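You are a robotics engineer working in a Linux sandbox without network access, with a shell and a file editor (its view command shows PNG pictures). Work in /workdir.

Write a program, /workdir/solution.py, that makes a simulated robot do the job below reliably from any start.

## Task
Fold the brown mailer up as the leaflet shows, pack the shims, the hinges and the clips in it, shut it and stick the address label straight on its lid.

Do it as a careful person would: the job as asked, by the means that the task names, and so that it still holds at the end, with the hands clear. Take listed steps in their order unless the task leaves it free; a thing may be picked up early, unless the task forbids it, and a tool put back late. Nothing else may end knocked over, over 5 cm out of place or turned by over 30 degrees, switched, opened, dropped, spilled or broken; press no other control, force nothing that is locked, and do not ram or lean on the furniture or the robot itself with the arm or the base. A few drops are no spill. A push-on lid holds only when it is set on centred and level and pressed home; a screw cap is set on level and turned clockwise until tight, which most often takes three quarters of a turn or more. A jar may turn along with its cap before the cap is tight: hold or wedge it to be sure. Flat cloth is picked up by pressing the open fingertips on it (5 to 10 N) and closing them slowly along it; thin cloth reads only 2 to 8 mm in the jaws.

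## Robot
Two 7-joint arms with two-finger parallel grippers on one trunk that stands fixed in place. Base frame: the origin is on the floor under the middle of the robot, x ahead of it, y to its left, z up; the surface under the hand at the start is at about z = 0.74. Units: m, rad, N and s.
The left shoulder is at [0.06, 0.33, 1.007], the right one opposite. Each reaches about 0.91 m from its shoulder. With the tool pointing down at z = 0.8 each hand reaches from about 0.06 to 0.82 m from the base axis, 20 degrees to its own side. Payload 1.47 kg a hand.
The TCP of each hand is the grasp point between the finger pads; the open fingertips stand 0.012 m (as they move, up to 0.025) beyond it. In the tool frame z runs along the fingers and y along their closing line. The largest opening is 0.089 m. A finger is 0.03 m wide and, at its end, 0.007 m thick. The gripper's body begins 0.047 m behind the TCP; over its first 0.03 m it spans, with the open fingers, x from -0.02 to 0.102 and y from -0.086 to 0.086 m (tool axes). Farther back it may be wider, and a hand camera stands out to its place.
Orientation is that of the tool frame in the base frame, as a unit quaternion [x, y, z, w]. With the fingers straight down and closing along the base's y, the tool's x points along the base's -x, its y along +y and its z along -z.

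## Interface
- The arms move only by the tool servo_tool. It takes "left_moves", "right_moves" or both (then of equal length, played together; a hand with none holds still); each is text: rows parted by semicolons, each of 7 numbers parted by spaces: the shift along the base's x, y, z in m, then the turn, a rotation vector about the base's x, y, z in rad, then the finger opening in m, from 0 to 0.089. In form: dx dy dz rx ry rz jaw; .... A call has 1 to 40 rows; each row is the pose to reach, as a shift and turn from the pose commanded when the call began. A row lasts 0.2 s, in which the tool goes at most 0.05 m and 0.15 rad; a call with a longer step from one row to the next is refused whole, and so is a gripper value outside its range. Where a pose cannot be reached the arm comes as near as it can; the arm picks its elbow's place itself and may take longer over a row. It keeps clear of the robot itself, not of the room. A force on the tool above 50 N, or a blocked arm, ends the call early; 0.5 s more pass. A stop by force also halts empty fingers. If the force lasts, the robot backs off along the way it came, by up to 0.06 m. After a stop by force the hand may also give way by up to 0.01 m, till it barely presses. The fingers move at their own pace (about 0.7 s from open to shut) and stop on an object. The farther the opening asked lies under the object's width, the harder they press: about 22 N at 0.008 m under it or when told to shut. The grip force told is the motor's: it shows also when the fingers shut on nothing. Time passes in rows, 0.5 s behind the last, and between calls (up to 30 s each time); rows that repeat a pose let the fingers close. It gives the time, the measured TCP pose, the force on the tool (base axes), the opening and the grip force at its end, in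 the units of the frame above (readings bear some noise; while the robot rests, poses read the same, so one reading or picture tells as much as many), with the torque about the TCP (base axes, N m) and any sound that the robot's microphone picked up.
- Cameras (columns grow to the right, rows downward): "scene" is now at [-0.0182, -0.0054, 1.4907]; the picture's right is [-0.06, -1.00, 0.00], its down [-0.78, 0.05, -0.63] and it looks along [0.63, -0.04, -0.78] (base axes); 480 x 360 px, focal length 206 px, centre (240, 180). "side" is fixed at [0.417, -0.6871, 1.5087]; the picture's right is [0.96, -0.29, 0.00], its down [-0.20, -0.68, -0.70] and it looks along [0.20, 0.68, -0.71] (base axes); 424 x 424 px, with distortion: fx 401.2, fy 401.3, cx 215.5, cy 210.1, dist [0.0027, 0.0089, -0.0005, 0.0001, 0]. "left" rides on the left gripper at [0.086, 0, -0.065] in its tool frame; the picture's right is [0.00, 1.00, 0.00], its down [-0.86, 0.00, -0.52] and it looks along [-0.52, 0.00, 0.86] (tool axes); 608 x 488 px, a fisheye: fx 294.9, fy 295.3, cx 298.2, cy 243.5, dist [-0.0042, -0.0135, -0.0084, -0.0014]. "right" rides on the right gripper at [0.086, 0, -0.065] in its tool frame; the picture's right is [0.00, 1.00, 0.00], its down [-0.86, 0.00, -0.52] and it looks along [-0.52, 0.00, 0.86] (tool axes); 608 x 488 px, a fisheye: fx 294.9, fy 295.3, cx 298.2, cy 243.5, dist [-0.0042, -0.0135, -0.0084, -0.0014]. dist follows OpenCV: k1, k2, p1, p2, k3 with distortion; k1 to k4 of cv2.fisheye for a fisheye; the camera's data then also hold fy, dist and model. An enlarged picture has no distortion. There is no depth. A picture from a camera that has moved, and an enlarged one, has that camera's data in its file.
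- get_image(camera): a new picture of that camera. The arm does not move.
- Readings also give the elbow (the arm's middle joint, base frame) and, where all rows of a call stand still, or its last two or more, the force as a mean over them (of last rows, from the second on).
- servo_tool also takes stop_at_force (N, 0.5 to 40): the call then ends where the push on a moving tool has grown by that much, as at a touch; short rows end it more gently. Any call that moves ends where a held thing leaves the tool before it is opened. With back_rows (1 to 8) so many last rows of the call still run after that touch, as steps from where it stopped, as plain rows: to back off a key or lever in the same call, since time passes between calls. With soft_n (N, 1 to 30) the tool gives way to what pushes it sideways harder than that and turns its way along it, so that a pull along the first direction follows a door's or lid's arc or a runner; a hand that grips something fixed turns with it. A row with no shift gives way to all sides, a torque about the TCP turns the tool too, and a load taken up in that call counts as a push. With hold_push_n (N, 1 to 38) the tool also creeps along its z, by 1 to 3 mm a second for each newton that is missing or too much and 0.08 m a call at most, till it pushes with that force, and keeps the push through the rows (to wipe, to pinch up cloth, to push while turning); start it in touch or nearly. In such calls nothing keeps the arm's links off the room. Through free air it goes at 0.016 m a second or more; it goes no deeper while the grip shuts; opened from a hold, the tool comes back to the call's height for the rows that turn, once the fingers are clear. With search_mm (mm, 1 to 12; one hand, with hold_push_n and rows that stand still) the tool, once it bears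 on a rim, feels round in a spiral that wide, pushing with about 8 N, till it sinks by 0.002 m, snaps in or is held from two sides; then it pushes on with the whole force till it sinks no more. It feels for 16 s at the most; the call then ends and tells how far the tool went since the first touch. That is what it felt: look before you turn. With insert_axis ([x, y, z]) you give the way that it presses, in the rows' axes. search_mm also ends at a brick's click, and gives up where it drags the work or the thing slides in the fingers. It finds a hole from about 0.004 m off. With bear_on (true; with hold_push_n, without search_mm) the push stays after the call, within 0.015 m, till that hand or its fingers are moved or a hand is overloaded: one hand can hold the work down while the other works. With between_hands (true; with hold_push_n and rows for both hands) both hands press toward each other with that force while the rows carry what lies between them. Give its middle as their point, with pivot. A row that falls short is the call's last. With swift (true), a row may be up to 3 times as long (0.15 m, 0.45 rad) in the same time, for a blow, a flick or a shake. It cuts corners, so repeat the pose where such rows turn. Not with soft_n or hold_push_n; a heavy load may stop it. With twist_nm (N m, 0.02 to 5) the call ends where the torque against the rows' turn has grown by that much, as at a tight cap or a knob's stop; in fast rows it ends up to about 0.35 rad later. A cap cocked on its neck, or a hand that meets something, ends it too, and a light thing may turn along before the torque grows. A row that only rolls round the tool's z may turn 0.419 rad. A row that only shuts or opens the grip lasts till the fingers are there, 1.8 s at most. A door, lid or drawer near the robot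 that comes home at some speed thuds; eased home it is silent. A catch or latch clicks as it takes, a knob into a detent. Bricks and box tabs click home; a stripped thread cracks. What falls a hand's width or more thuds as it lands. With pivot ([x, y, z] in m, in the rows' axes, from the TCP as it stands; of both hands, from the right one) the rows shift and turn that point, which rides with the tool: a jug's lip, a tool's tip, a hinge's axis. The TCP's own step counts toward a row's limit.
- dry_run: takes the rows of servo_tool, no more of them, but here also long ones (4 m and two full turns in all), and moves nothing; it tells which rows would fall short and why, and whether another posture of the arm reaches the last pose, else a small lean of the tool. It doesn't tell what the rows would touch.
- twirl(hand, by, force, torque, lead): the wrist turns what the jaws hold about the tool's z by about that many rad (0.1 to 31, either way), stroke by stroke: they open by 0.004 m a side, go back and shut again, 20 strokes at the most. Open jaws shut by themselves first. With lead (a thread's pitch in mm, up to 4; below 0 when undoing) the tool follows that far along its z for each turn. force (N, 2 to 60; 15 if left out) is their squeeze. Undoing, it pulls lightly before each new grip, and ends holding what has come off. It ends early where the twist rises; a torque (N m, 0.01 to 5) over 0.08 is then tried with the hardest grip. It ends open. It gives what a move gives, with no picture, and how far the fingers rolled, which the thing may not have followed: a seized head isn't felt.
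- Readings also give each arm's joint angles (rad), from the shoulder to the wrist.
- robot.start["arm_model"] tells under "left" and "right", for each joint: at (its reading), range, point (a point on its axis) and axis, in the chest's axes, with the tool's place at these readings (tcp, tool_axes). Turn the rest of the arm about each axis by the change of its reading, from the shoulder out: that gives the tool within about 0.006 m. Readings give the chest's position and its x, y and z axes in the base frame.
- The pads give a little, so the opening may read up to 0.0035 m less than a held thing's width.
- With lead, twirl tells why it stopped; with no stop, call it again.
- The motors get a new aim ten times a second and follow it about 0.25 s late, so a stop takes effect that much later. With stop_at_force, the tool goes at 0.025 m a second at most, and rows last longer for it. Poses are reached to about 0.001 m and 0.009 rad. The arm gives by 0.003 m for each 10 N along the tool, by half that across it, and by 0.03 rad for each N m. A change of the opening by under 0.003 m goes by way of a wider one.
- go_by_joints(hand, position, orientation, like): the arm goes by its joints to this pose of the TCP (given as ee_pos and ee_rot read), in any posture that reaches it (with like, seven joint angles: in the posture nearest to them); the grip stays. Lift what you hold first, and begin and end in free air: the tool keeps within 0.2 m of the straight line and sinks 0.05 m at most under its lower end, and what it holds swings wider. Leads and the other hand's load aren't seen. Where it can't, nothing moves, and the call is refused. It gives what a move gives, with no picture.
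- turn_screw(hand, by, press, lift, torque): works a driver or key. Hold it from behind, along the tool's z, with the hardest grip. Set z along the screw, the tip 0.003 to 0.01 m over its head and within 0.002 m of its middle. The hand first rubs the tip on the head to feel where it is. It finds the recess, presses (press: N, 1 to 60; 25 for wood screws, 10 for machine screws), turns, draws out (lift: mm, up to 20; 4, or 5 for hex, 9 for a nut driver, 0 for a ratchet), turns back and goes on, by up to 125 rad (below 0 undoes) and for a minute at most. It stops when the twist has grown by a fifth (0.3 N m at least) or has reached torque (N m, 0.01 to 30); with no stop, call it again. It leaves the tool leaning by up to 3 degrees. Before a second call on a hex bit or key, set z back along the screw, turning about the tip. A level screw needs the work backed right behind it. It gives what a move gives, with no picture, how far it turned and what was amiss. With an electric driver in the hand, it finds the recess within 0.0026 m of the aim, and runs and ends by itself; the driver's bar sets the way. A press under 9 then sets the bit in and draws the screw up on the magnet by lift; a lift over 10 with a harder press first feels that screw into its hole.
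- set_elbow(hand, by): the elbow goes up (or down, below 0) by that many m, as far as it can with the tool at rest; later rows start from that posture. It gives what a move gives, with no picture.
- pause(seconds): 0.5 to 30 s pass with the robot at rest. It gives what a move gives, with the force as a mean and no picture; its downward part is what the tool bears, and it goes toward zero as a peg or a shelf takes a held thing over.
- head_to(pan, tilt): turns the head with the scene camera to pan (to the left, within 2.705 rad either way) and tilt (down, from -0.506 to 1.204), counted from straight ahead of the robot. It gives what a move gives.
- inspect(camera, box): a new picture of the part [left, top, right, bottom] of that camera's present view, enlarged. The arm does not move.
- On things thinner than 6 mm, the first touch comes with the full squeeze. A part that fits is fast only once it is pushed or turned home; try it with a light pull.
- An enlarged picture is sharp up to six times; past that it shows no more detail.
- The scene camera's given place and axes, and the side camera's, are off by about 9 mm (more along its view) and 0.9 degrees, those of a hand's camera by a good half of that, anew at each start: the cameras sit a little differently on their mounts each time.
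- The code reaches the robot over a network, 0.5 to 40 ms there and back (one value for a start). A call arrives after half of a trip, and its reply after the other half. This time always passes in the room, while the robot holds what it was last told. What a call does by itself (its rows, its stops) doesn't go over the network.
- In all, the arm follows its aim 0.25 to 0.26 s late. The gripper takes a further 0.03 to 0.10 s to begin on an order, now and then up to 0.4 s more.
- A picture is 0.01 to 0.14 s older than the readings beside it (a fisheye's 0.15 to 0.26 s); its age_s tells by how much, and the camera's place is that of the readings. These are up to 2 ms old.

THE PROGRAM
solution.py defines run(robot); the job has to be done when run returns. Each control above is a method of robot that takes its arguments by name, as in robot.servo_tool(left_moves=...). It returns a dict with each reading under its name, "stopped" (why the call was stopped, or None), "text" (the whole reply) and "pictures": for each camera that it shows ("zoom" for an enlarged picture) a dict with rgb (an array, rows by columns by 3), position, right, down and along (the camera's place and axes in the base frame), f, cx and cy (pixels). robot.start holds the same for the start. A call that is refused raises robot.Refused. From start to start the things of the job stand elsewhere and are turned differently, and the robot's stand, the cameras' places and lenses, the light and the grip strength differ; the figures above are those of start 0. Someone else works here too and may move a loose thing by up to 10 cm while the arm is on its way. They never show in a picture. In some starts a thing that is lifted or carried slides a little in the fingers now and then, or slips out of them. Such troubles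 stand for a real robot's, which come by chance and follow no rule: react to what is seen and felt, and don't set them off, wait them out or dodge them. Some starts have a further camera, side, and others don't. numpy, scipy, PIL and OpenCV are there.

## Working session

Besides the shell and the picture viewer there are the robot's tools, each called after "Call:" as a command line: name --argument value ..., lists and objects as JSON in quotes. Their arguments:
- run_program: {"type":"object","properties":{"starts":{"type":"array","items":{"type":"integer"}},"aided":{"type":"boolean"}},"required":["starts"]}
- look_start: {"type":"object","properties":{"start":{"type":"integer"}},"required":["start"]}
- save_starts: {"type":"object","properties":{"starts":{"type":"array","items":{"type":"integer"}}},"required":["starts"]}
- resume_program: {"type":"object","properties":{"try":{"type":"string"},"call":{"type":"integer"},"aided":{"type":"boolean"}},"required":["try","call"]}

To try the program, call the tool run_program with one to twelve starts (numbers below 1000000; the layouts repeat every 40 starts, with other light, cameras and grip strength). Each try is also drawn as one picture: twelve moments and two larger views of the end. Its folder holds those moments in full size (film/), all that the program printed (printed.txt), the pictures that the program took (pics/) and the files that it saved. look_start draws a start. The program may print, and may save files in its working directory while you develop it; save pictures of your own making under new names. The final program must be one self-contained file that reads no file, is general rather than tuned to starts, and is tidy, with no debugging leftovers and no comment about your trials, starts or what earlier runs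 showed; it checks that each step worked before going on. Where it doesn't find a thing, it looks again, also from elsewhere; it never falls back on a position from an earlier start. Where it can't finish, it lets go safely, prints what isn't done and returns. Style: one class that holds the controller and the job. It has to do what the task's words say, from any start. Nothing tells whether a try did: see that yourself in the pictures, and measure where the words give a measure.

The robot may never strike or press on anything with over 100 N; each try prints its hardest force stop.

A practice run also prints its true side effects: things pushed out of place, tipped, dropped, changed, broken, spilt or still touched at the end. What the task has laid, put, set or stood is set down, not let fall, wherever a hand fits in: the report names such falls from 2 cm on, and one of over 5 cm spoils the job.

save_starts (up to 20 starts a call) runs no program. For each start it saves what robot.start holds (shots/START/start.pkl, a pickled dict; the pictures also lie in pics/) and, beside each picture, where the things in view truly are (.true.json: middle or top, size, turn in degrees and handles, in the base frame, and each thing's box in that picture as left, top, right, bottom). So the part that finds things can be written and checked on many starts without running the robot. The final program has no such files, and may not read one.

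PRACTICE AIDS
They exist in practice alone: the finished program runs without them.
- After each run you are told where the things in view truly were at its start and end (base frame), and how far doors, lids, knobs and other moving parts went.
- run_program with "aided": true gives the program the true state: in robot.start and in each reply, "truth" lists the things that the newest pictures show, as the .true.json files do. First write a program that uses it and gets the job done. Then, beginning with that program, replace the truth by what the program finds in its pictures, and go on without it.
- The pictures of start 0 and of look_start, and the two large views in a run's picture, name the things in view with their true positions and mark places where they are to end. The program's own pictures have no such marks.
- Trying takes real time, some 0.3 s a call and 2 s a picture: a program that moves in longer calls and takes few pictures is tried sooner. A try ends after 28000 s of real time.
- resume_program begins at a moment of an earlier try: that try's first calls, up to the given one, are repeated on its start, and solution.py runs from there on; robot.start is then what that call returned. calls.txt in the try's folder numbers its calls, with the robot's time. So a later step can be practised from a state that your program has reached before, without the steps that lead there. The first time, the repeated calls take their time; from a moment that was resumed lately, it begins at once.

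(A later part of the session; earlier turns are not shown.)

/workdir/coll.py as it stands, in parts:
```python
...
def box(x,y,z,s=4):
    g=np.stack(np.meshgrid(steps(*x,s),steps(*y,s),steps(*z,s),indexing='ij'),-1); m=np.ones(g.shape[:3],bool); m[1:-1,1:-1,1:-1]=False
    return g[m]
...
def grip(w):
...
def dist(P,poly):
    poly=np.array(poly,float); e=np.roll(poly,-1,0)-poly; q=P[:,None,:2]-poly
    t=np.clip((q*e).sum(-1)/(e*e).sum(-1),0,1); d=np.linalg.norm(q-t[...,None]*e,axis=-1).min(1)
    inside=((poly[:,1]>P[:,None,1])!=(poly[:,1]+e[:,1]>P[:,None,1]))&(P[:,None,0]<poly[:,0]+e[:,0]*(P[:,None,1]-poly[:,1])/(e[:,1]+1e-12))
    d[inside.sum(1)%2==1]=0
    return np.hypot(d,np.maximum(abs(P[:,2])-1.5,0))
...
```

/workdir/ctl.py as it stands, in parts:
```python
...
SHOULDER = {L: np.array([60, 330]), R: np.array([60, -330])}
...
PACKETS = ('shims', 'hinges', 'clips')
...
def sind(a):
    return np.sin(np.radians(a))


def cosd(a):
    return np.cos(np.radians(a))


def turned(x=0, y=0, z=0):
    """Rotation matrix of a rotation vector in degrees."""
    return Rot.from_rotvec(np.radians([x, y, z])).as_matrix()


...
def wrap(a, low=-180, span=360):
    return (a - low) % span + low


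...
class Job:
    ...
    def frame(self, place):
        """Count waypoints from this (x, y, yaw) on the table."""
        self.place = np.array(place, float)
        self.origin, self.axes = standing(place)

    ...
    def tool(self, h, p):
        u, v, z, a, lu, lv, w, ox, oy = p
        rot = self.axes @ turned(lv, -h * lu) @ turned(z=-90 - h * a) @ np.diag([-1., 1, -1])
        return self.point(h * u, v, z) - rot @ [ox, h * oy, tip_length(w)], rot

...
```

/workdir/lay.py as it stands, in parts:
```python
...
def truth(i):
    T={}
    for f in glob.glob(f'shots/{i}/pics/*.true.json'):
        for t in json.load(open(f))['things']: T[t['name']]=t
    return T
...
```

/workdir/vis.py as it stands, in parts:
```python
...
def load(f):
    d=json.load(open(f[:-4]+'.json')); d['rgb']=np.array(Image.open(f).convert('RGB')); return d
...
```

```bash
cd /workdir && cat rest.py && cat dev.py && cat build.sh last.sh && ls . tmp
```

```text
    # ------------------------------------------------------------ the lid

    def fold_wing(self, h, gap=8):
        """Plough the wing round with the front finger, then squeeze it almost flat onto the lid."""
        at = lambda u, v, w=52: D(u=u, v=v, w=w, oy=-w / 2)
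        arc = lambda t: at(88 + 42 * cosd(t), 64 - 42 * sind(t))
        self.go({h: [D(u=230, v=0, z=150), D(at(200, 84), z=137, a=-90, lu=-72, lv=0, ox=0), at(130, 84)]})
        self.note('behind', h)
        self.go({h: [arc(t) for t in steps(0, 75, 15)] + [at(80, 20), at(51, 22)]}, speed=20)
        self.note('ploughed', h)
        self.go({h: [at(51, 24, 33), at(51, 56 - gap, gap)]}, speed=8, rest=1)
        self.note('squeezed w%.1f' % self.width(h), h)
        self.go({h: [at(51, 24, 36), at(60, 18, 46), at(84, 18), at(104, 20)]}, speed=12)
        self.go({h: at(200, 10)})
        self.note('wing')

    def hold_side(self, h):
        """Pinch the top of a side wall, in front of the folded wing."""
        self.go({h: [D(u=200, v=-60, z=140, a=-180, lu=0, lv=25, w=34, ox=0, oy=0), D(u=95, v=-43, z=103), D(v=-22, z=58)]})
        self.go({h: D(w=0)}, rest=1)
        self.note('holding w%.1f' % self.width(h), h)

    def crease_tuck(self, h):
        """Pinch the tuck flap and swing the lid back under it: the flap takes a set and the lid stays out of the way."""
        def at(lid, tuck, along=34):
            return D(v=54.5 - 107.5 * sind(lid) - along * sind(lid + tuck), lv=lid + tuck,
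                     z=73.7 + 107.5 * cosd(lid) + along * cosd(lid + tuck))
        self.go({h: [D(u=200, z=280, a=-90, lu=0, lv=0, w=60, ox=0, oy=0), D(at(0, 0, 95), u=25), at(0, 0)]})
        self.go({h: D(w=0)}, rest=1)
        self.note('tuck w%.1f' % self.width(h), h)
        self.go({h: [at(-85 * t, 120 * t) for t in np.linspace(0, 1, 13)[1:]]}, speed=20, turn=5)
        self.note('bent', h)
        self.go({h: [at(-85 + 35 * t, 120 - 50 * t) for t in np.linspace(0, 1, 7)[1:]]}, speed=20, turn=5)
        self.note('eased', h)
        self.go({h: [D(w=40), at(-50, 70, 100)]})
        self.note('tuck rest')

    def shut(self, h):
        """Push the lid over with one hand, while the other bends the tuck flap in behind the front wall."""
        def on(lid, tuck, along):
            turn = lid + tuck
            return (55.5 - 107.5 * sind(lid) - along * sind(turn) + 1.5 * cosd(turn),
                    73.7 + 107.5 * cosd(lid) + along * cosd(turn) + 1.5 * sind(turn))
        def push(lid):
            v, z = on(lid, 0, -np.interp(lid, [15, 40, 63, 80], [27.5, 60, 60, 27.5]) * (lid > 0))
            return D(v=v, z=z - 27.5 * (lid <= 0))
        guide = lambda *at: D(zip('vz', on(*at)))
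        self.go({h: [D(u=200, v=60, z=260, w=0), D(u=30, v=150, a=0, lu=-15, lv=0, ox=-15, oy=0), D(z=122)],
                 -h: [D(u=200, v=-100, z=200, w=0), D(u=10, v=-100, z=80, a=-90, lu=-15, lv=55, ox=0, oy=4), D(v=-59, z=45)]})
        self.note('behind', h)
        self.go({h: [push(t) for t in steps(-45, 15, 10)]}, speed=15)
        self.note('15', h)
        self.go({h: [push(t) for t in (22, 29, 36)]}, speed=8)
        self.note('wings in', h)
        self.go({-h: [D(v=-115, z=85), D(v=-110, z=160), guide(36, 45, 48)]})
        self.go({h: [push(t) for t in (40, 44, 48, 50)], -h: [guide(40, 60, 48), guide(44, 80, 46), guide(48, 100, 45), guide(50, 116, 45)]}, speed=10)
        self.note('bent', -h)
        self.go({h: [push(55), push(63)], -h: [guide(55, 116, 42), guide(63, 113, 34)]}, speed=8)
        self.note('tuck in', -h)
        self.go({-h: [D(dv=-20, dz=8), D(u=60, v=-130, z=150)]})
        self.note('off', h)
        self.go({h: [push(t) for t in (70, 78, 86)]}, speed=10)
        self.note('down', h)
        self.go({h: push(97)}, speed=3)
        self.note('pressed', h)
        self.go({h: [push(86), D(z=160)]}, speed=20)
        self.note('shut')

    # ------------------------------------------------------------ the packets

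    def pick(self, h, place):
        self.frame((*place[:2], wrap(place[2], -90, 180)))
        self.go({h: [D(z=max(self.tip(h)[2], 70)), D(u=0, v=0, a=-90, lu=0, lv=0, w=80, ox=0, oy=0), D(z=20), D(z=5)]})
        self.go({h: D(w=30)}, rest=1)
        self.note('picked w%.1f' % self.width(h), h)
        self.go({h: D(z=25)})

    def stow(self, h, box, level):
        """Lay the held packet in the box: the first one crosswise, the others along the box on top of it."""
        self.frame(box)
        w = self.width(h)
        self.go({h: [D(u=230, v=-35, a=-90 if level else -180), D(z=115), D(u=0), D(v=0 if level else 3), D(z=16 * level + 22)]})
        self.note('above', h)
        self.go({h: D(z=16 * level + 8)}, speed=4)
        self.note('set', h)
        self.go({h: [D(w=w + 5), D(z=115), D(v=-35), D(u=230)]})
        self.note('packed', h)

    # ------------------------------------------------------------ the label

    def take_label(self, place):
        """Pinch the overhanging corner and roll it up: the label peels from that end."""
        self.frame(place)
        self.go({R: [D(v=-60, z=88), D(u=32, v=-20, z=77.7)]}, speed=15)
        self.go({R: D(w=0)}, rest=2)
        (p, rot), hinge = self.cmd[R], self.point(15, 0, 75.5)
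        rolls = [turned(*-t * self.axes[:, 1]) for t in steps(3, 24, 3)]
        self.play({R: [(hinge + roll @ (p - hinge), roll @ rot, 0) for roll in rolls]})
        self.note('rolled', R)
        self.go({R: D(dz=8)}, speed=2)
        self.note('lifted', R)
        self.go({R: D(z=140, a=-90, lu=0, lv=75)}, speed=15)

    def lay_label(self, box):
        self.frame(box)
        self.go({R: D(u=52, v=-20, z=140, a=-90, lu=0, lv=75)})
        self.go({R: [D(z=100), D(z=92), D(z=86)]}, speed=15)
        self.go({L: [D(u=100, v=10, z=170, a=0, lu=-25, lv=0, w=0, ox=0, oy=0), D(u=10, v=3, z=100)]})
        self.go({L: D(z=70)}, speed=4)
        self.go({R: D(w=10)}, rest=2)
        self.go({R: D(dv=-30, dz=6)}, speed=4)
        self.go({L: D(z=100), R: D(u=120, v=-110, z=160)})
        self.go({L: D(a=-90, lu=0)})
        for v in (0, 23, -23):
            for u in (-10, 5, 20, 35, 50):
                z = 71.5 + 0.07 * v
                self.go({L: [D(u=-u, v=v, z=z + 8), D(z=z + 3), D(z=z - 5), {}, D(z=z + 8)]}, speed=15)



class Dev(Job):
    cams = {}
    def heard(s, why, short):
        snd = [l for l in s.last['text'].split('\n') if l.strip() and not l.startswith(('stop', 'clock','left_','right_','chest','head pan','left joints','right joints','truth'))]
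        if snd or why or short: print('   !', [x[:150] for x in snd], why[:70], [x[:220] for x in short])
    stepping = False
    only = ()
    def go(s, moves, **k):
        if s.stepping and len(moves) == 1 and isinstance(list(moves.values())[0], list):
            h = list(moves)[0]
            for w in moves[h]:
                Job.go(s, {h: w}, **k)
                if s.stepping == 2: s.zoom((0,0,50),400)
                Dev.note(s, '  .', h)
        else: Job.go(s, moves, **k)
    def T(s): return {t['name']: t for t in s.last.get('truth', [])}
    def ang(s):
        out = []
        for n, t in s.T().items():
            if n == 'brown mailer':
                d = s.axes.T @ (1000*np.array(t['centre']) - s.origin)
                out.append('b(%.0f,%.0f y%.0f t%s)' % (*d[:2], wrap(t['yaw'] - s.place[2]), t['tilt']))
            elif 'mailer' in n and abs(t.get('now', 0)) > 2.5 and not (s.only and abs(t['now'] - 90) < 6 and 'lid' not in n and 'tuck' not in n):
                out.append(''.join(w[:2] if w in ('inner', 'outer', 'top', 'wing', 'lid', 'tuck') else w[0].upper() for w in n.split()[2:] if w != 'wall') + '=%.0f' % t['now'])
        return ' '.join(out)
    def note(s, t, h=None):
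        x = '' if h is None else '%s %s F%s J%s' % (NAME[h][0], ' '.join('%.0f' % v if i > 2 else '%.1f' % v for i, v in enumerate(s.tip(h)[:6])), np.round(s.force(h)).astype(int).tolist(), np.round(s.last[NAME[h] + '_joint angles'][4:], 1).tolist())
        print('%s t%.0f' % (t, s.last['clock']), x, s.ang())
    def zoom(s, pt, size, cam='side'):
        if cam not in s.cams: s.cams[cam] = s.robot.start['pictures'].get(cam) or s.robot.get_image(camera=cam)['pictures'][cam]
        d = s.cams[cam]
        q = np.array([d['right'], d['down'], d['along']]) @ (s.point(*pt) / 1000 - np.array(d['position']))
        x, y = d['f']*q[0]/q[2] + d['cx'], d['f']*q[1]/q[2] + d['cy']; w = d['f']*size/2000/q[2]
        s.last = {**s.last, 'truth': s.robot.inspect(camera=cam, box=np.clip([x-w, y-w, x+w, y+w], 0, list(d['rgb'].shape[1::-1])*2).astype(int).tolist()).get('truth', [])}
    def true_frame(s):
        T = s.T(); m = T['brown mailer']; c = 1000*np.array(m['centre'][:2]); a = m['yaw']
        K = {'inner wall': 212.5, 'wall top': 173.8, 'outer wall': 134.4}; A = [(0, 0)]; B = [c]
        for h in NAME:
            for k, u in K.items():
                t = T.get('brown mailer %s %s' % (NAME[h], k))
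                if t and t['centre'][2] < 0.7435: A.append((h*u, 0)); B.append(1000*np.array(t['centre'][:2]))
        A = np.array(A, float); B = np.array(B)
        if len(A) > 3:
            a0, b0 = A - A.mean(0), B - B.mean(0)
            a = np.degrees(np.arctan2((a0[:, 0]*b0[:, 1] - a0[:, 1]*b0[:, 0]).sum(), (a0*b0).sum()))
            c = B.mean(0) - turned(z=a)[:2, :2] @ A.mean(0)
        s.frame((*c, a))
    def true_place(s, n):
        t = s.T()[n]; return np.array([1000*t['centre'][0], 1000*t['centre'][1], t['yaw']])
#!/bin/bash
cat ctl.py $(ls see.py move.py 2>/dev/null) fold.py $(ls rest.py 2>/dev/null) dev.py $1 > solution.py
#!/bin/bash
# last.sh [cols] [width] [glob]: print + montage of the newest run
d=$(ls -d runs/* | sort | tail -1); echo $d
cat $d/printed.txt | cut -c1-400
rm -f tmp/m.png
ls $d/pics/${3:-*zoom.png} >/dev/null 2>&1 && python3 mont.py tmp/m.png ${1:-4} ${2:-400} $d/pics/${3:-*zoom.png}
.:
build.sh
card.py
coll.py
ctl.py
data
dev.py
e1.py
e2.py
e3.py
fold.py
ik.py
last.sh
lay.py
lib.py
lib_old.py
mont.py
move.py
pics
rest.py
runs
see.py
shots
solution.py
start0
steps.py
tmp
vis.py

tmp:
a.png
c1.py
c2.py
col.py
fold_drag.py
g.py
m.png
m2.png
ov0.png
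ov1.png
ov2.png
r.png
t1.py
t2.py
t3.py
t4.py
t5.py
```

```bash
cd /workdir && cat e1.py; echo ------; cat e2.py; echo ------; cat e3.py; echo -----; cat tmp/t5.py; echo ----; cat tmp/t4.py; echo ---; cat ik.py; echo ---; cat lay.py; echo; cat mont.py
```

```text
def run(robot):
    s=Dev(robot); s.true_frame(); start=s.place.copy()
    P={L:np.array([145+8,56.6+15.5,-1.8,0,0,0,0,0,0]),R:np.array([145+8,-56.6-15.5,-1.8,0,0,0,0,0,0])}
    way=lambda h,g,z: D(u=P[h][0]+g,v=P[h][1]+np.sign(P[h][1])*g,z=z,a=0,w=0)
    s.go({h:[way(h,6,50),way(h,6,4)] for h in NAME}); s.go({h:[way(h,6,-1.8),way(h,0,-1.8)] for h in NAME},speed=2.5); s.note('in',L); s.note('in',R)
    goal=np.array([495,30,-90]); rows={L:[],R:[]}
    for t in np.linspace(0,1,9)[1:]:
        s.frame(start+(goal-start)*t)
        for h in NAME: rows[h].append((*s.tool(h,P[h]),0))
    s.play(rows); s.note('moved',L); s.note('moved',R)
    s.go({h:[way(h,3,1),way(h,3,70)] for h in NAME}); s.zoom((0,0,0),600); s.note('free'); s.true_frame()
    s.crease_first(L)
    s.press(R,u=203,v=0,a=90,w=76,lu=-10,depth=15)
    s.go({L:D(u=150,v=60,z=140,a=-120,lu=-30,lv=0,ox=0,oy=0)})
    s.raise_back(L); s.zoom((0,0,50),500); s.note('back')
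    s.fold_ear(L,1); s.raise_front(L); s.zoom((0,0,50),500); s.note('front'); s.fold_ear(L,-1); s.zoom((0,0,50),500); s.note('ears')
    s.let_go(R,100); s.zoom((0,0,50),500); s.true_frame()
    s.press(L,u=203,v=0,a=90,w=76,lu=-10,depth=15)
    s.go({R:D(u=200,v=-40,z=110,a=-90,lu=-20)})
    s.fold_ear(R,-1); s.fold_ear(R,1); s.zoom((0,0,50),500); s.note('ears')
------
def run(robot):
    s=Dev(robot); lab=s.true_place('address label'); box=s.true_place('brown mailer')
    s.frame(lab)
    def ang():
        t=s.T().get('address label')
        return '' if not t else str(np.round(s.axes.T@(1000*np.array(t['centre'])-s.origin)).tolist())+' y%.0f t%s %s'%(wrap(t['yaw']-s.place[2]),t['tilt'],np.round(1000*np.array(t['foot_top_z'])-740).tolist())
    s.ang=ang
    def shot(t,z=90,size=200,h=R):
        s.zoom((10,0,z),size,'side'); s.note(t+' w%.1f'%(s.width(R)),h)
    s.go({R:[D(z=220),D(u=0,v=-60,z=220,a=-90,lu=0,lv=0,w=30,ox=0,oy=0)]})
    p,r=s.tool(R,[32,-70,220,-90,0,75,30,0,0]); j=list(s.last['right_joint angles']); j[5]=-0.7; j[4]=0
    s.last=robot.go_by_joints(hand='right',position=(p/1000).tolist(),orientation=Rot.from_matrix(r).as_quat().tolist(),like=j); s.cmd[R]=s.pose(R)
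    s.go({R:[D(v=-60,z=88),D(v=-20,z=77.7)]},speed=15)
    s.go({R:D(w=0)},rest=2); shot('pinch')
    s.go({R:D(dz=5)},speed=2); s.note('5',R)
    s.go({R:D(dz=10)},speed=2); s.note('15',R)
    s.go({R:D(dz=40)},speed=10); shot('55',120)
    s.frame(box)
    s.go({R:[D(z=140),D(u=52,v=-20,z=140,a=-90,lu=0,lv=75)]}); shot('over',120,260)
    s.go({R:D(z=100)},speed=10); shot('100',90,260)
    s.go({R:D(z=86)},speed=5); shot('86',90,260)
    s.go({L:[D(u=100,v=10,z=170,a=0,lu=-25,lv=0,w=0,ox=0,oy=0),D(u=12,v=3,z=100)]})
    s.go({L:D(z=69)},speed=4); shot('tack',90,260,L)
    s.go({R:D(w=10)},rest=2); shot('open',90,260)
    s.go({R:D(dv=-30,dz=6)},speed=4); shot('out',90,260)
    s.go({L:[D(z=100),D(u=120,z=150)],R:D(v=-90,z=130)}); shot('off',90,260)
------
import pickle
def run(robot):
    s=Dev(robot); data={}
    def keep(n,r,cam):
        s.last=r; data[n]=dict(r['pictures'][cam],truth=r.get('truth'))
    quat=Rot.from_matrix(np.diag([1.,-1,-1])).as_quat().tolist()
    robot.head_to(pan=0,tilt=0.9)
    for h in NAME:
        s.last=robot.go_by_joints(hand=NAME[h],position=[0.38,-h*0.48,1.05],orientation=quat,like=[0.6,0,-0.3,2.1,0,1.1,0.4]); s.cmd[h]=s.pose(h)
    keep('scene',robot.get_image(camera='scene'),'scene'); T=s.T()
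    d=data['scene']
    def zoom(n,pt,size):
        q=np.array([d['right'],d['down'],d['along']])@(np.array(pt)/1000-np.array(d['position']))
        x,y=d['f']*q[0]/q[2]+d['cx'],d['f']*q[1]/q[2]+d['cy']; w=d['f']*size/2000/q[2]
        keep(n,robot.inspect(camera='scene',box=np.clip([x-w,y-.75*w,x+w,y+.75*w],0,[480,360]*2).astype(int).tolist()),'zoom')
    s.true_frame(); c=s.point(0,85,0); P={n:s.true_place(n) for n in ('shims','hinges','clips','address label')}
    zoom('zblank',c,660); zoom('zleft',(600,350,740),800); zoom('zright',(600,-350,740),800)
    s.frame((min(c[0],620),c[1],-90))
    for k,(a,u,v) in enumerate(((45,130,0),(-60,170,0),(-160,130,0))):
        s.go({h:D(u=u,v=v,z=240,a=a,lu=0,lv=0,w=89) for h in NAME}); robot.pause(seconds=0.5)
        for h in NAME: keep('%s%d'%(NAME[h],k),robot.get_image(camera=NAME[h]),NAME[h])
    s.frame((0,0,-90))
    lab=P['address label']; p=P['shims']
    s.go({L:D(u=p[1],v=p[0],z=120,a=-90),R:D(u=-lab[1],v=lab[0],z=190,a=-90)}); robot.pause(seconds=0.5)
    for h in NAME: keep('%snear'%NAME[h],robot.get_image(camera=NAME[h]),NAME[h])
    p=P['clips']; s.go({L:D(u=p[1],v=p[0],z=50,a=-90)}); robot.pause(seconds=0.5); keep('leftlow',robot.get_image(camera='left'),'left')
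    data['T']=T
    pickle.dump(data,open('data.pkl','wb')); print(s.last['clock'])
-----
import sys; sys.path.insert(0,'.')
from ik import *
import lay; np.set_printoptions(precision=1,suppress=True,linewidth=200)
s=Job(Rb)
YL=[568,512,608,640,624,600,620,640,608,608,604,612,580,496,580,520,624,688,652,576,628,580,648,604,600,552,504,600,700,604,640,728,600,600,644,396,648,560,672,652]
for i in range(40):
    t=lay.truth(i)['address label']; pl=np.array([1000*t['centre'][0],1000*t['centre'][1],t['yaw']])
    for side in (60,45,75,30):
        w=placed((32+265*sind(side),-25-265*cosd(side)),pl); r=np.linalg.norm(w-SHOULDER[R])
        if 300<r<620 and w[1]>YL[i]-1300-10: break
    way=lambda u,v,z,l=75:np.array([u,v,z,90-side,-l*sind(side),l*cosd(side),0,0,0])
    Q=[]; em=0; q=np.array([0,0,0,1.6,0,1.4,0.5])
    def run(a,b):
        global q,em
        for k in np.linspace(0,1,6): q,e=ik(R,s.tool(R,a+(b-a)*k),q); em=max(em,e); Q.append(q)
    s.frame(pl); run(way(0,0,130,0),way(70,-50,150)); run(way(70,-50,150),way(32,-25,78)); q1=q
    y0=max(0,pl[1]+400); s.frame((490,y0,np.degrees(np.arctan2(y0,490))-90)); run(s.waypoint(R,fk(R,q)[:2],0,(0,0)),way(52,-25,86))
    Q=np.array(Q)
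    if side!=60 or em>1 or i<3: print(i,pl,side,'r%.0f out%.0f e%.0f'%(r,YL[i]-1300-w[1],em),q1,q,'J5max %.1f J6min %.1f J4max %.1f'%(Q[:,4].max(),Q[:,5].min(),Q[:,3].max()))
----
import pickle,sys,time
exec(open('ctl.py').read()+open('see.py').read()+open('move.py').read()+open('dev.py').read())
import lay
np.set_printoptions(precision=0,suppress=True,linewidth=200)
class Sim(Dev):
    def find(s,t): pass
    def lay_aside(s,n,busy):
        p=s.parking(n,busy); s.log.append('%s>%s'%(n[0],p.astype(int).tolist())); s.draw([placed(outline(n),p)],(0,255,255)); s.at[n]=p
    def slide(s,path,notch):
        s.log.append('slide%d(%.0f)'%(len(path),path[-1][2]-path[0][2])); s.at['blank']=path[-1]; s.draw([placed(BLANK,p) for p in path[::4]],(120,120,120)); s.draw([np.array([placed(k*notch,p) for p in path]) for k in (1,-1)],(255,0,255),0)
    def draw(s,polys,c,closed=1): cv2.polylines(s.im,[np.int32((p-GRID[0,0])[:,::-1]/CELL) for p in polys],closed,c)
ims=[]
for i in map(int,sys.argv[1:]) if sys.argv[1:] else range(40):
    class Rb: start=pickle.load(open(f'shots/{i}/start.pkl','rb'))
    s=Sim(Rb); T=lay.truth(i); s.last={'truth':list(T.values())}; s.log=[]
    s.view=s.develop(Rb.start['pictures']['scene'],'scene'); s.im=s.from_above(s.view,s.view['rgb'],0,0)
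    s.at={k:s.true_place(n) for k,n in dict(blank='brown mailer',label='address label',shims='shims',hinges='hinges',clips='clips').items()}
    e=[384,328,312,424,428,328,376,332,364,316,400,368,312,328,360,320,328,424,316,384,316,332,372,328,436,308,372,352,376,352,356,424,328,420,312,332,340,384,384,328][i]
    yl=[568,512,608,640,624,600,620,640,608,608,604,612,580,496,580,520,624,688,652,576,628,580,648,604,600,552,504,600,700,604,640,728,600,600,644,396,648,560,672,652][i]
    s.table=drawn([np.array([(e,yl),(e+760,yl),(e+760,yl-1300),(e,yl-1300)])])
    s.leaflet=drawn([np.array([(e+520,yl-520),(e+800,yl-520),(e+800,yl-1000),(e+490,yl-1000)])])
    s.im[(grown(s.table,4)-s.table|grown(s.fixtures(),4)-s.fixtures())>0]=(255,0,0)
    t=time.time()
    try: s.arrange(); s.draw([placed(ZONE,s.at['mailer'])],(0,255,0))
    except RuntimeError as x: s.log.append('FAIL '+str(x))
    if 'FAIL' in s.log[-1] or len(s.log)>4 or sys.argv[1:]: print(i,int(e),int(yl),s.at['blank'],*s.log,'%.0fs'%(time.time()-t))
    im=s.im[::-1,::-1][30:,60:-70].copy(); cv2.putText(im,str(i),(3,15),0,0.5,(255,255,0)); ims.append(im)
while len(ims)%5: ims.append(ims[0]*0)
cv2.imwrite('tmp/m.png',np.vstack([np.hstack(ims[k:k+5]) for k in range(0,len(ims),5)])[...,::-1])
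---
import pickle,sys
exec(open('ctl.py').read())
ST=pickle.load(open('shots/0/start.pkl','rb')); AM=ST['arm_model']
for m in AM.values(): m['joints']=[dict(at=a,range=r,point=p,axis=x) for a,r,p,x in zip(m['at'],m['range'],m['point'],m['axis'])]
def fk(h,q):
    m=AM[NAME[h]]; Rm=np.eye(3); t=np.zeros(3); pts=[]
    for j,x in zip(m['joints'],q):
        r=Rot.from_rotvec(np.array(j['axis'])*(x-j['at'])).as_matrix(); p=1000*np.array(j['point']); pts.append(Rm@p+t+[0,0,1007])
        t=t+Rm@(p-r@p); Rm=Rm@r
    return Rm@(1000*np.array(m['tcp']))+t+[0,0,1007], Rm@np.array(m['tool_axes']).T, pts
def ik(h,pose,q0,w=0.02):
    lim=np.array([j['range'] for j in AM[NAME[h]]['joints']]).T; q0=np.clip(q0,lim[0]+1e-3,lim[1]-1e-3)
    def f(q):
        p,r,_=fk(h,q); return np.r_[(p-pose[0])/100,between(r,pose[1])*3,w*(q-q0),0.03*q[2]]
    r=least_squares(f,q0,bounds=lim); return r.x,np.linalg.norm(r.fun[:6])*100
class Rb: start=ST
if __name__=='__main__':
    print(fk(R,ST['right_joint angles'])[:2])
    import lay; np.set_printoptions(precision=1,suppress=True,linewidth=200)
    s=Job(Rb)
    for h in NAME: print('aside',ik(h,(np.array([300,-540*h,1050]),np.diag([1.,-1,-1])),[-0.6*h,0,0,1.6,0,1.6,-0.6*h]))
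    for i in (0,4,12,13,15,29,35,17,26,39,9,31,20):
        t=lay.truth(i)['address label']; pl=np.array([1000*t['centre'][0],1000*t['centre'][1],t['yaw']])
        side=min(range(0,76,15),key=lambda t:abs(np.linalg.norm(placed((32+226*sind(t),-20-226*cosd(t)),pl)-SHOULDER[R])-400))
        way=lambda u,v,z:[u,v,z,-90-side,-75*sind(side),75*cosd(side),0,0,0]
        o='%d %s side %d'%(i,pl,side)
        for like in ([0,0,0,1,0,-0.7,-1.5],[0,0,0,1,-2,1,1],[0,0,0,1,2,1,1]):
            s.frame(pl); q,e=ik(R,s.tool(R,way(32,-20,200)),like); q1,e1=ik(R,s.tool(R,way(32,-20,78)),q)
            s.frame((490,30,-86)); a=s.waypoint(R,fk(R,q1)[:2],0,(0,0)); b=np.array(way(52,-20,86)); q2=q1; em=0
            for k in np.linspace(0,1,8): q2,e2=ik(R,s.tool(R,a+(b-a)*k),q2); em=max(em,e2)
            o+='\n     %s e%.0f -> %s e%.0f'%(q1,max(e,e1),q2,em)
        print(o)
---
import json,glob,numpy as np,cv2
half=[(0,-127.3),(94.5,-127.3),(121,-124),(145,-110),(145,-58),(170,-56),(248,-49),(248,49),(170,56),(145,58),(145,110),(121,124),(95,127),(128,151),(149.5,176),(149.5,206.5),(87.5,228.5),(82.5,280),(62,300.8),(0,300.8)]
OUT=np.array(half+[(-u,v) for u,v in half[::-1]])
def truth(i):
    T={}
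    for f in glob.glob(f'shots/{i}/pics/*.true.json'):
        for t in json.load(open(f))['things']: T[t['name']]=t
    return T
def place(P,c,y):
    y=np.radians(y); return np.array(c[:2])+P@np.array([[np.cos(y),np.sin(y)],[-np.sin(y),np.cos(y)]])/1000
def box(a,b): return np.array([(-a,-b),(a,-b),(a,b),(-a,b)])/2
if __name__=='__main__':
    ims=[]
    for i in range(40):
        T=truth(i); im=np.full((165,250,3),255,np.uint8)
        px=lambda Q: np.int32(np.stack([125-Q[:,1]*190,165-(Q[:,0]-0.15)*190],1))
        for x in (0.3,0.5,0.7,0.9): cv2.polylines(im,[px(np.array([(x,-1),(x,1)]))],0,(225,225,225))
        cv2.line(im,(125,0),(125,165),(225,225,225))
        m=T['brown mailer']; cv2.fillPoly(im,[px(place(OUT,m['centre'],m['yaw']))],(90,150,200))
        for n,s,col in (('shims',(110,54),(0,160,0)),('hinges',(100,50),(0,0,220)),('clips',(95,52),(220,60,0)),('address label',(90,70),(0,0,0))):
            if n in T: cv2.fillPoly(im,[px(place(box(*s),T[n]['centre'],T[n]['yaw']))],col)
        if 'address label' in T: cv2.polylines(im,[px(place(box(120,118)+[0,48],T['address label']['centre'],T['address label']['yaw']))],1,(0,0,0))
        cv2.putText(im,str(i),(3,15),0,0.5,(0,0,0)); cv2.rectangle(im,(0,0),(249,164),(0,0,0)); ims.append(im)
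    cv2.imwrite('tmp/m.png',np.vstack([np.hstack(ims[k:k+5]) for k in range(0,40,5)]))

import sys
from PIL import Image, ImageDraw
def mont(files,out,cols=3,w=None):
    ims=[Image.open(f).convert('RGB') for f in files]
    if w: ims=[i.resize((w,int(i.height*w/i.width)),Image.LANCZOS) for i in ims]
    W=max(i.width for i in ims);H=max(i.height for i in ims)
    cols=min(cols,len(ims))
    M=Image.new('RGB',(W*cols,H*((len(ims)+cols-1)//cols)))
    for k,i in enumerate(ims):
        M.paste(i,((k%cols)*W,(k//cols)*H))
        ImageDraw.Draw(M).text(((k%cols)*W+3,(k//cols)*H+3),files[k].split('/')[-1],fill=(255,255,0))
    M.save(out)
if __name__=='__main__':
    mont(sys.argv[4:],sys.argv[1],int(sys.argv[2]),int(sys.argv[3]) or None)
```

View /workdir/start0/pics/000_scene.png

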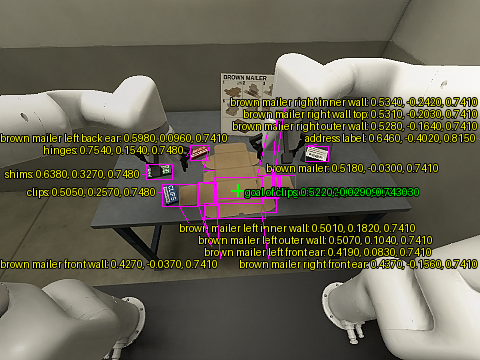

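```bash
cd /workdir && cat coll.py && cat tmp/c2.py | head -30 && cat runs/072*/printed.txt | cut -c1-200 | tail -20; ls runs | tail -15
```

```text
"""offline clearance check: run Job methods on a kinematic fake robot"""
import os
src=''.join(open(f).read() for f in ('ctl.py','card.py') if os.path.exists(f))
a=src.index('\n\ndef card()'); k=src.index('\n\nclass Trouble')
src=src[:k]+src[a:]+src[k:a]+''.join(open(f).read() for f in ('fold.py','rest.py') if os.path.exists(f))
exec(src)
def box(x,y,z,s=4):
    g=np.stack(np.meshgrid(steps(*x,s),steps(*y,s),steps(*z,s),indexing='ij'),-1); m=np.ones(g.shape[:3],bool); m[1:-1,1:-1,1:-1]=False
    return g[m]
def seg(a,b,hx,ht):
    a,b=np.array(a,float),np.array(b,float); d=b-a; n=np.linalg.norm(d); d/=n; p=box((-hx,hx),(-ht,ht),(0,n))
    return np.c_[p[:,0],a[0]+p[:,2]*d[0]-p[:,1]*d[1],a[1]+p[:,2]*d[1]+p[:,1]*d[0]]
def grip(w):
    t=tip_length(w); y=w/2; G={}
    for s,n in ((1,'+'),(-1,'-')):
        f=np.vstack([box((-15,15),(y,y+7),(t-45,t),2.5),box((-15,15),(y+7,y+13),(t-45,t-17),3)])
        l=np.vstack([seg((y+14,t-45),(y+34,t-64),8,8),seg((y+35,t-66),(38,-80),6,7),seg((y+12,t-45),(20,-50),12,5)])
        G['finger'+n]=f*[1,s,1]; G['link'+n]=l*[1,s,1]
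    G['body']=np.vstack([box((-24,24),(-50,50),(-80,-47)),box((-33,33),(-50,50),(-140,-80))])
    G['bbox']=box((-56,-26),(-17,17),(-114,-77))
    c=box((-13,13),(-15,15),(-26,0),3)@turned(y=-31).T+[86,0,-65]
    G['camera']=c
    G['stalk']=np.array([[x,yy,-85-(86-x)*0.75+dz] for x in range(30,95,4) for yy in (-5,5) for dz in (-3,3)],float)
    G['wrist']=np.array([[48*cosd(a),48*sind(a),-z] for a in range(0,360,8) for z in range(140,260,8)])
    return G
def dist(P,poly):
    poly=np.array(poly,float); e=np.roll(poly,-1,0)-poly; q=P[:,None,:2]-poly
    t=np.clip((q*e).sum(-1)/(e*e).sum(-1),0,1); d=np.linalg.norm(q-t[...,None]*e,axis=-1).min(1)
    inside=((poly[:,1]>P[:,None,1])!=(poly[:,1]+e[:,1]>P[:,None,1]))&(P[:,None,0]<poly[:,0]+e[:,0]*(P[:,None,1]-poly[:,1])/(e[:,1]+1e-12))
    d[inside.sum(1)%2==1]=0
    return np.hypot(d,np.maximum(abs(P[:,2])-1.5,0))
class Fake(Job):
    states=[{}]; margin=6; skip=(); extra={}
    def __init__(s,**tips):
        s.frame((495,30,-90)); s.offset={h:(0,0) for h in NAME}; s.pressing={}; s.jaw={}; s.cmd={}
        for h in NAME: s.set(h,u=300,z=300)
    def set(s,h,**k):
        p=np.array([k.get(x,0) for x in KEYS],float); s.cmd[h]=s.tool(h,p); s.jaw[h]=p[6]; s.offset[h]=tuple(p[7:])
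    def pose(s,h): return s.cmd[h]
    def width(s,h): return s.jaw[h]
    def force(s,h): return np.zeros(3)
    def note(s,*a): pass
    def peel(s,h,edge,out,a,w,length,bias):
        s.set(h,u=edge[0],v=-29,z=11,a=a,lv=-9,w=w,ox=15,oy=-w/2-3.3); return np.array([0,-9.])
    def cloud(s,h,p,r,w): return {k:(g@r.T+p-s.origin)@s.axes for k,g in grip(w).items()}
    def play(s,rows,**o):
        from scipy.spatial import cKDTree
        hits={}
        for i in range(len(list(rows.values())[0])):
            for h,r in rows.items():
                p0,r0=s.cmd[h]; p1,r1,w=r[i]; w0=s.jaw[h]
                for t in (1/3,2/3,1):
                    G=s.cloud(h,p0+(p1-p0)*t,turned(*np.degrees(between(r0,r1))*t)@r0,w0+(w-w0)*t); s.cmd[h]=(p1,r1); s.jaw[h]=w
                    O=cKDTree(np.vstack(list(s.cloud(-h,*s.cmd[-h],s.jaw[-h]).values())))
                    for k,g in G.items():
                        found={'table':g[:,2].min()+(6.5 if 'finger' in k else 0),'hand':O.query(g[::3],distance_upper_bound=40)[0].min()-15}
                        for j,st in enumerate(s.states):
                            for n,(rot,sh) in folded(st).items():
                                if any(x in n for x in s.skip) and 'finger' in k or any('!'+x in s.skip for x in (n,)): continue
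                                P=(g-sh)@rot; P=P[abs(P[:,2])<s.margin+2]
                                if len(P): found[n+'#%d'%j]=dist(P,CARD[n][3]).min()+(3.5 if 'finger' in k else 0)
                        for n,d in found.items():
                            if d<s.margin: hits.setdefault((NAME[h][0],k,n),[]).append((d,np.round(s.tip(h)[:6]).astype(int).tolist()))
        m={}
        for (a,k,n),v in hits.items(): m.setdefault((a,k,n.split('#')[0]),[]).append((n.split('#')[-1],v))
        for key,x in m.items(): print('  ',*key,' '.join('#%s:%.0f'%(j,min(v)[0]) for j,v in x),x[0][1][0][1],'..',x[0][1][-1][1][:3])
    def step(s,name,*a,states=None,skip=()):
        if states is not None: s.states=states
        s.skip=skip; print(name); getattr(s,name)(*a)
def st(B=0,F=0,lid=0,tuck=0,wings=0,LB=0,LF=0,RB=0,RF=0,Ls=(0,0,0),Rs=(0,0,0)):
    d={'back':B,'front':F,'lid':lid,'tuck':tuck,'left wing':wings,'right wing':wings,'left back ear':LB,'left front ear':LF,'right back ear':RB,'right front ear':RF}
    for n,x in (('left',Ls),('right',Rs)): d.update({n+' outer':x[0],n+' top':x[1],n+' inner':x[2]})
    return d
exec(open('coll.py').read())
s=Fake(); s.set(L,u=95,z=6,a=-180,lv=7,w=9); s.set(R,u=95,z=100,a=-180,lv=7,w=26)
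E=dict(LB=90,LF=90,RB=90,RF=90,B=91,F=89,Rs=(90,90,90),Ls=(90,90,90))
s.step('fold_wing',R,states=[st(**E)],skip=['!right wing'])
s.step('hold_side',R,states=[st(**E,wings=w) for w in (75,90)],skip=['outer','inner','top','ear'])
s.step('unhand',L,states=[st(**E)],skip=['outer','inner','top','ear'])
s.step('fold_wing',L,states=[st(**E)],skip=['!left wing'])
s.step('crease_tuck',L,states=[st(**E,wings=85)],skip=['!tuck','!lid'])
pinch w0.3 t371 r 32.2 -19.5 77.8 -90 0 75 F[1, -2, 1] J[0.6, -1.2, -1.2] [-0.0, 1.0, 78.0] y0 t0 [75.0, 82.0]
5 t372 r 32.0 -19.5 78.3 -90 1 74 F[0, 1, -10] J[0.6, -1.2, -1.2] [-0.0, 1.0, 79.0] y0 t0 [75.0, 83.0]
15 t374 r 31.1 -17.5 87.9 -90 1 74 F[0, 5, -14] J[0.6, -1.1, -1.2] [-0.0, 3.0, 87.0] y-1 t5 [81.0, 93.0]
55 w0.5 t375 r 31.4 -19.9 132.3 -90 0 75 F[0, 1, 0] J[0.6, -1.1, -1.3] [0.0, -2.0, 121.0] y2 t24 [103.0, 139.0]
over w0.5 t378 r 52.4 -20.3 139.8 -90 0 75 F[0, 0, -1] J[1.4, -1.2, -1.8] [20.0, -3.0, 128.0] y3 t26 [108.0, 147.0]
100 w0.5 t379 r 52.6 -20.3 99.9 -90 0 75 F[0, 0, 0] J[1.3, -1.2, -1.7] [20.0, -2.0, 90.0] y2 t22 [74.0, 106.0]
86 w0.5 t380 r 52.4 -20.4 87.0 -90 0 75 F[0, 0, 0] J[1.3, -1.2, -1.6] [20.0, -0.0, 82.0] y0 t12 [74.0, 91.0]
tack w0.5 t386 l 10.7 3.7 74.7 -0 -25 0 F[2, -4, 12] J[-0.1, 0.5, 0.4] [21.0, 1.0, 81.0] y-1 t23 [71.0, 91.0]
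open w9.5 t387 r 52.2 -19.8 87.2 -90 -0 75 F[1, 1, 1] J[1.3, -1.2, -1.6] [21.0, 1.0, 81.0] y-2 t22 [71.0, 91.0]
out w9.9 t389 r 52.6 -50.2 92.5 -90 -0 75 F[0, -1, 0] J[1.4, -1.3, -1.6] [22.0, 1.0, 73.0] y-1 t4 [71.0, 76.0]
off w9.9 t391 r 53.0 -89.8 130.3 -90 -0 75 F[0, -1, 0] J[1.5, -1.3, -1.7] [22.0, 1.0, 73.0] y-1 t2 [71.0, 75.0]
066_start0
067_start0
068_start0
069_start0
070_start0
071_start0
072_start0
073_start12
073_start16
073_start24
073_start29
073_start35
073_start37
073_start4
073_start9
```

```bash
cd /workdir && cat > tmp/c3.py <<'E'
exec(open('ctl.py').read())
src=open('coll.py').read(); exec(src[src.index('def box('):src.index('def dist(')])
import pickle
class Rb: start=pickle.load(open('shots/0/start.pkl','rb'))
s=Job(Rb); s.frame((0,0,0))
def bd(P,lo,hi): return np.linalg.norm(np.maximum(np.maximum(np.array(lo)-P,P-np.array(hi)),0),axis=1).min()
def cloud(h,p):
    q,r=s.tool(h,p); return {k:g@r.T+q-s.origin for k,g in grip(p[6]).items()}
for phi in (0,30,45,60,75,90):
    u,v=32-2*sind(phi),-20-10*sind(phi)**2
    o='%d '%phi
    for w in (0,30):
        G=cloud(R,[u,v,77.7,90-phi,-75*sind(phi),75*cosd(phi),w,0,0])
        o+=' feeder w%d %s'%(w,min((round(bd(g,(-60,-11.7,0),(60,107,75))),k) for k,g in G.items()))
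    for z,l,w in ((86,75,0),(86,75,10),(86,65,10),(90,75,10)):
        G=cloud(R,[u+20,v,z,90-phi,-l*sind(phi),l*cosd(phi),w,0,0])
        o+=' | z%d l%d w%d %s'%(z,l,w,min((round(bd(g,(-100,-57,0),(100,57,75))),k) for k,g in G.items()))
    print(o)
import lay
for i in range(40):
    T=lay.truth(i)
    for n in PACKETS:
        t=T[n]; p=np.array([1000*t['centre'][0],1000*t['centre'][1],wrap(t['yaw'],-135,180)])
        inward=(SHOULDER[L]-p[:2])@turned(z=p[2])[:2,:2]
        if np.linalg.norm(inward)>715:
            gap=lambda o:np.linalg.norm(inward-280*sind(np.array(o))*(1,-1))
            o=min(itertools.product(range(-30,31,5),(-7,0,7)),key=lambda o:max(gap(o)-715,0)+0.1*np.hypot(*o))
            print(i,n,p.round(),'r%.0f'%np.linalg.norm(inward),o,'%.0f'%gap(o))
E
python3 tmp/c3.py
```

```text
0  feeder w0 (9, 'finger+') feeder w30 (12, 'finger+') | z86 l75 w0 (3, 'finger+') | z86 l75 w10 (0, 'finger+') | z86 l65 w10 (0, 'finger+') | z90 l75 w10 (2, 'finger+')
30  feeder w0 (4, 'finger+') feeder w30 (7, 'finger+') | z86 l75 w0 (2, 'link+') | z86 l75 w10 (0, 'finger+') | z86 l65 w10 (0, 'finger+') | z90 l75 w10 (1, 'link+')
45  feeder w0 (3, 'finger+') feeder w30 (5, 'finger+') | z86 l75 w0 (0, 'link+') | z86 l75 w10 (0, 'finger+') | z86 l65 w10 (0, 'finger+') | z90 l75 w10 (0, 'link+')
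60  feeder w0 (3, 'finger+') feeder w30 (5, 'finger+') | z86 l75 w0 (0, 'link+') | z86 l75 w10 (0, 'finger+') | z86 l65 w10 (0, 'finger+') | z90 l75 w10 (0, 'link+')
75  feeder w0 (3, 'finger+') feeder w30 (4, 'finger+') | z86 l75 w0 (0, 'link+') | z86 l75 w10 (0, 'finger+') | z86 l65 w10 (0, 'finger+') | z90 l75 w10 (0, 'link+')
90  feeder w0 (3, 'finger+') feeder w30 (3, 'finger+') | z86 l75 w0 (0, 'link+') | z86 l75 w10 (0, 'finger+') | z86 l65 w10 (0, 'finger+') | z90 l75 w10 (0, 'link+')
0 hinges [754. 154. -61.] r716 (-5, 0) 699
3 hinges [791. 336.   1.] r731 (-5, 0) 707
4 shims [818. 312. -10.] r758 (-10, 0) 710
17 clips [794. 444. -25.] r743 (-5, 7) 704
35 hinges [761.  27.  10.] r764 (-10, -7) 704
37 hinges [831. 102. -57.] r804 (-20, 7) 710
38 hinges [ 808.  238. -102.] r754 (10, 7) 717
```

```bash
cd /workdir && sed -i '/^for phi in/,$d' tmp/c3.py && cat >> tmp/c3.py <<'E'
for phi in (0,30,45,60,75,90):
    u,v=32-2*sind(phi),-20-10*sind(phi)**2
    o='%d '%phi
    for l in (75,65,55,45):
        for w in (0,7):
            z=next(z for z in range(76,130) if min(bd(g,(-100,-57,0),(100,57,75)) for g in cloud(R,[u+20,v,z,90-phi,-l*sind(phi),l*cosd(phi),w,0,0]).values())>2)
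            o+=' l%d w%d z%d'%(l,w,z)
    print(o)
E
python3 tmp/c3.py; ls runs/072*/pics | head -30; python3 mont.py tmp/m.png 4 350 $(ls runs/072*/pics/*zoom.png | tail -8)
```

```text
0  l75 w0 z86 l75 w7 z89 l65 w0 z84 l65 w7 z87 l55 w0 z83 l55 w7 z86 l45 w0 z82 l45 w7 z85
30  l75 w0 z87 l75 w7 z90 l65 w0 z84 l65 w7 z87 l55 w0 z83 l55 w7 z86 l45 w0 z82 l45 w7 z85
45  l75 w0 z92 l75 w7 z96 l65 w0 z84 l65 w7 z87 l55 w0 z83 l55 w7 z86 l45 w0 z82 l45 w7 z85
60  l75 w0 z94 l75 w7 z98 l65 w0 z84 l65 w7 z87 l55 w0 z83 l55 w7 z86 l45 w0 z82 l45 w7 z85
75  l75 w0 z92 l75 w7 z96 l65 w0 z84 l65 w7 z87 l55 w0 z83 l55 w7 z86 l45 w0 z82 l45 w7 z85
90  l75 w0 z90 l75 w7 z94 l65 w0 z84 l65 w7 z87 l55 w0 z83 l55 w7 z86 l45 w0 z82 l45 w7 z85
248_side.json
248_side.png
249_zoom.json
249_zoom.png
254_zoom.json
254_zoom.png
256_zoom.json
256_zoom.png
258_zoom.json
258_zoom.png
260_zoom.json
260_zoom.png
263_zoom.json
263_zoom.png
265_zoom.json
265_zoom.png
267_zoom.json
267_zoom.png
269_zoom.json
269_zoom.png
```

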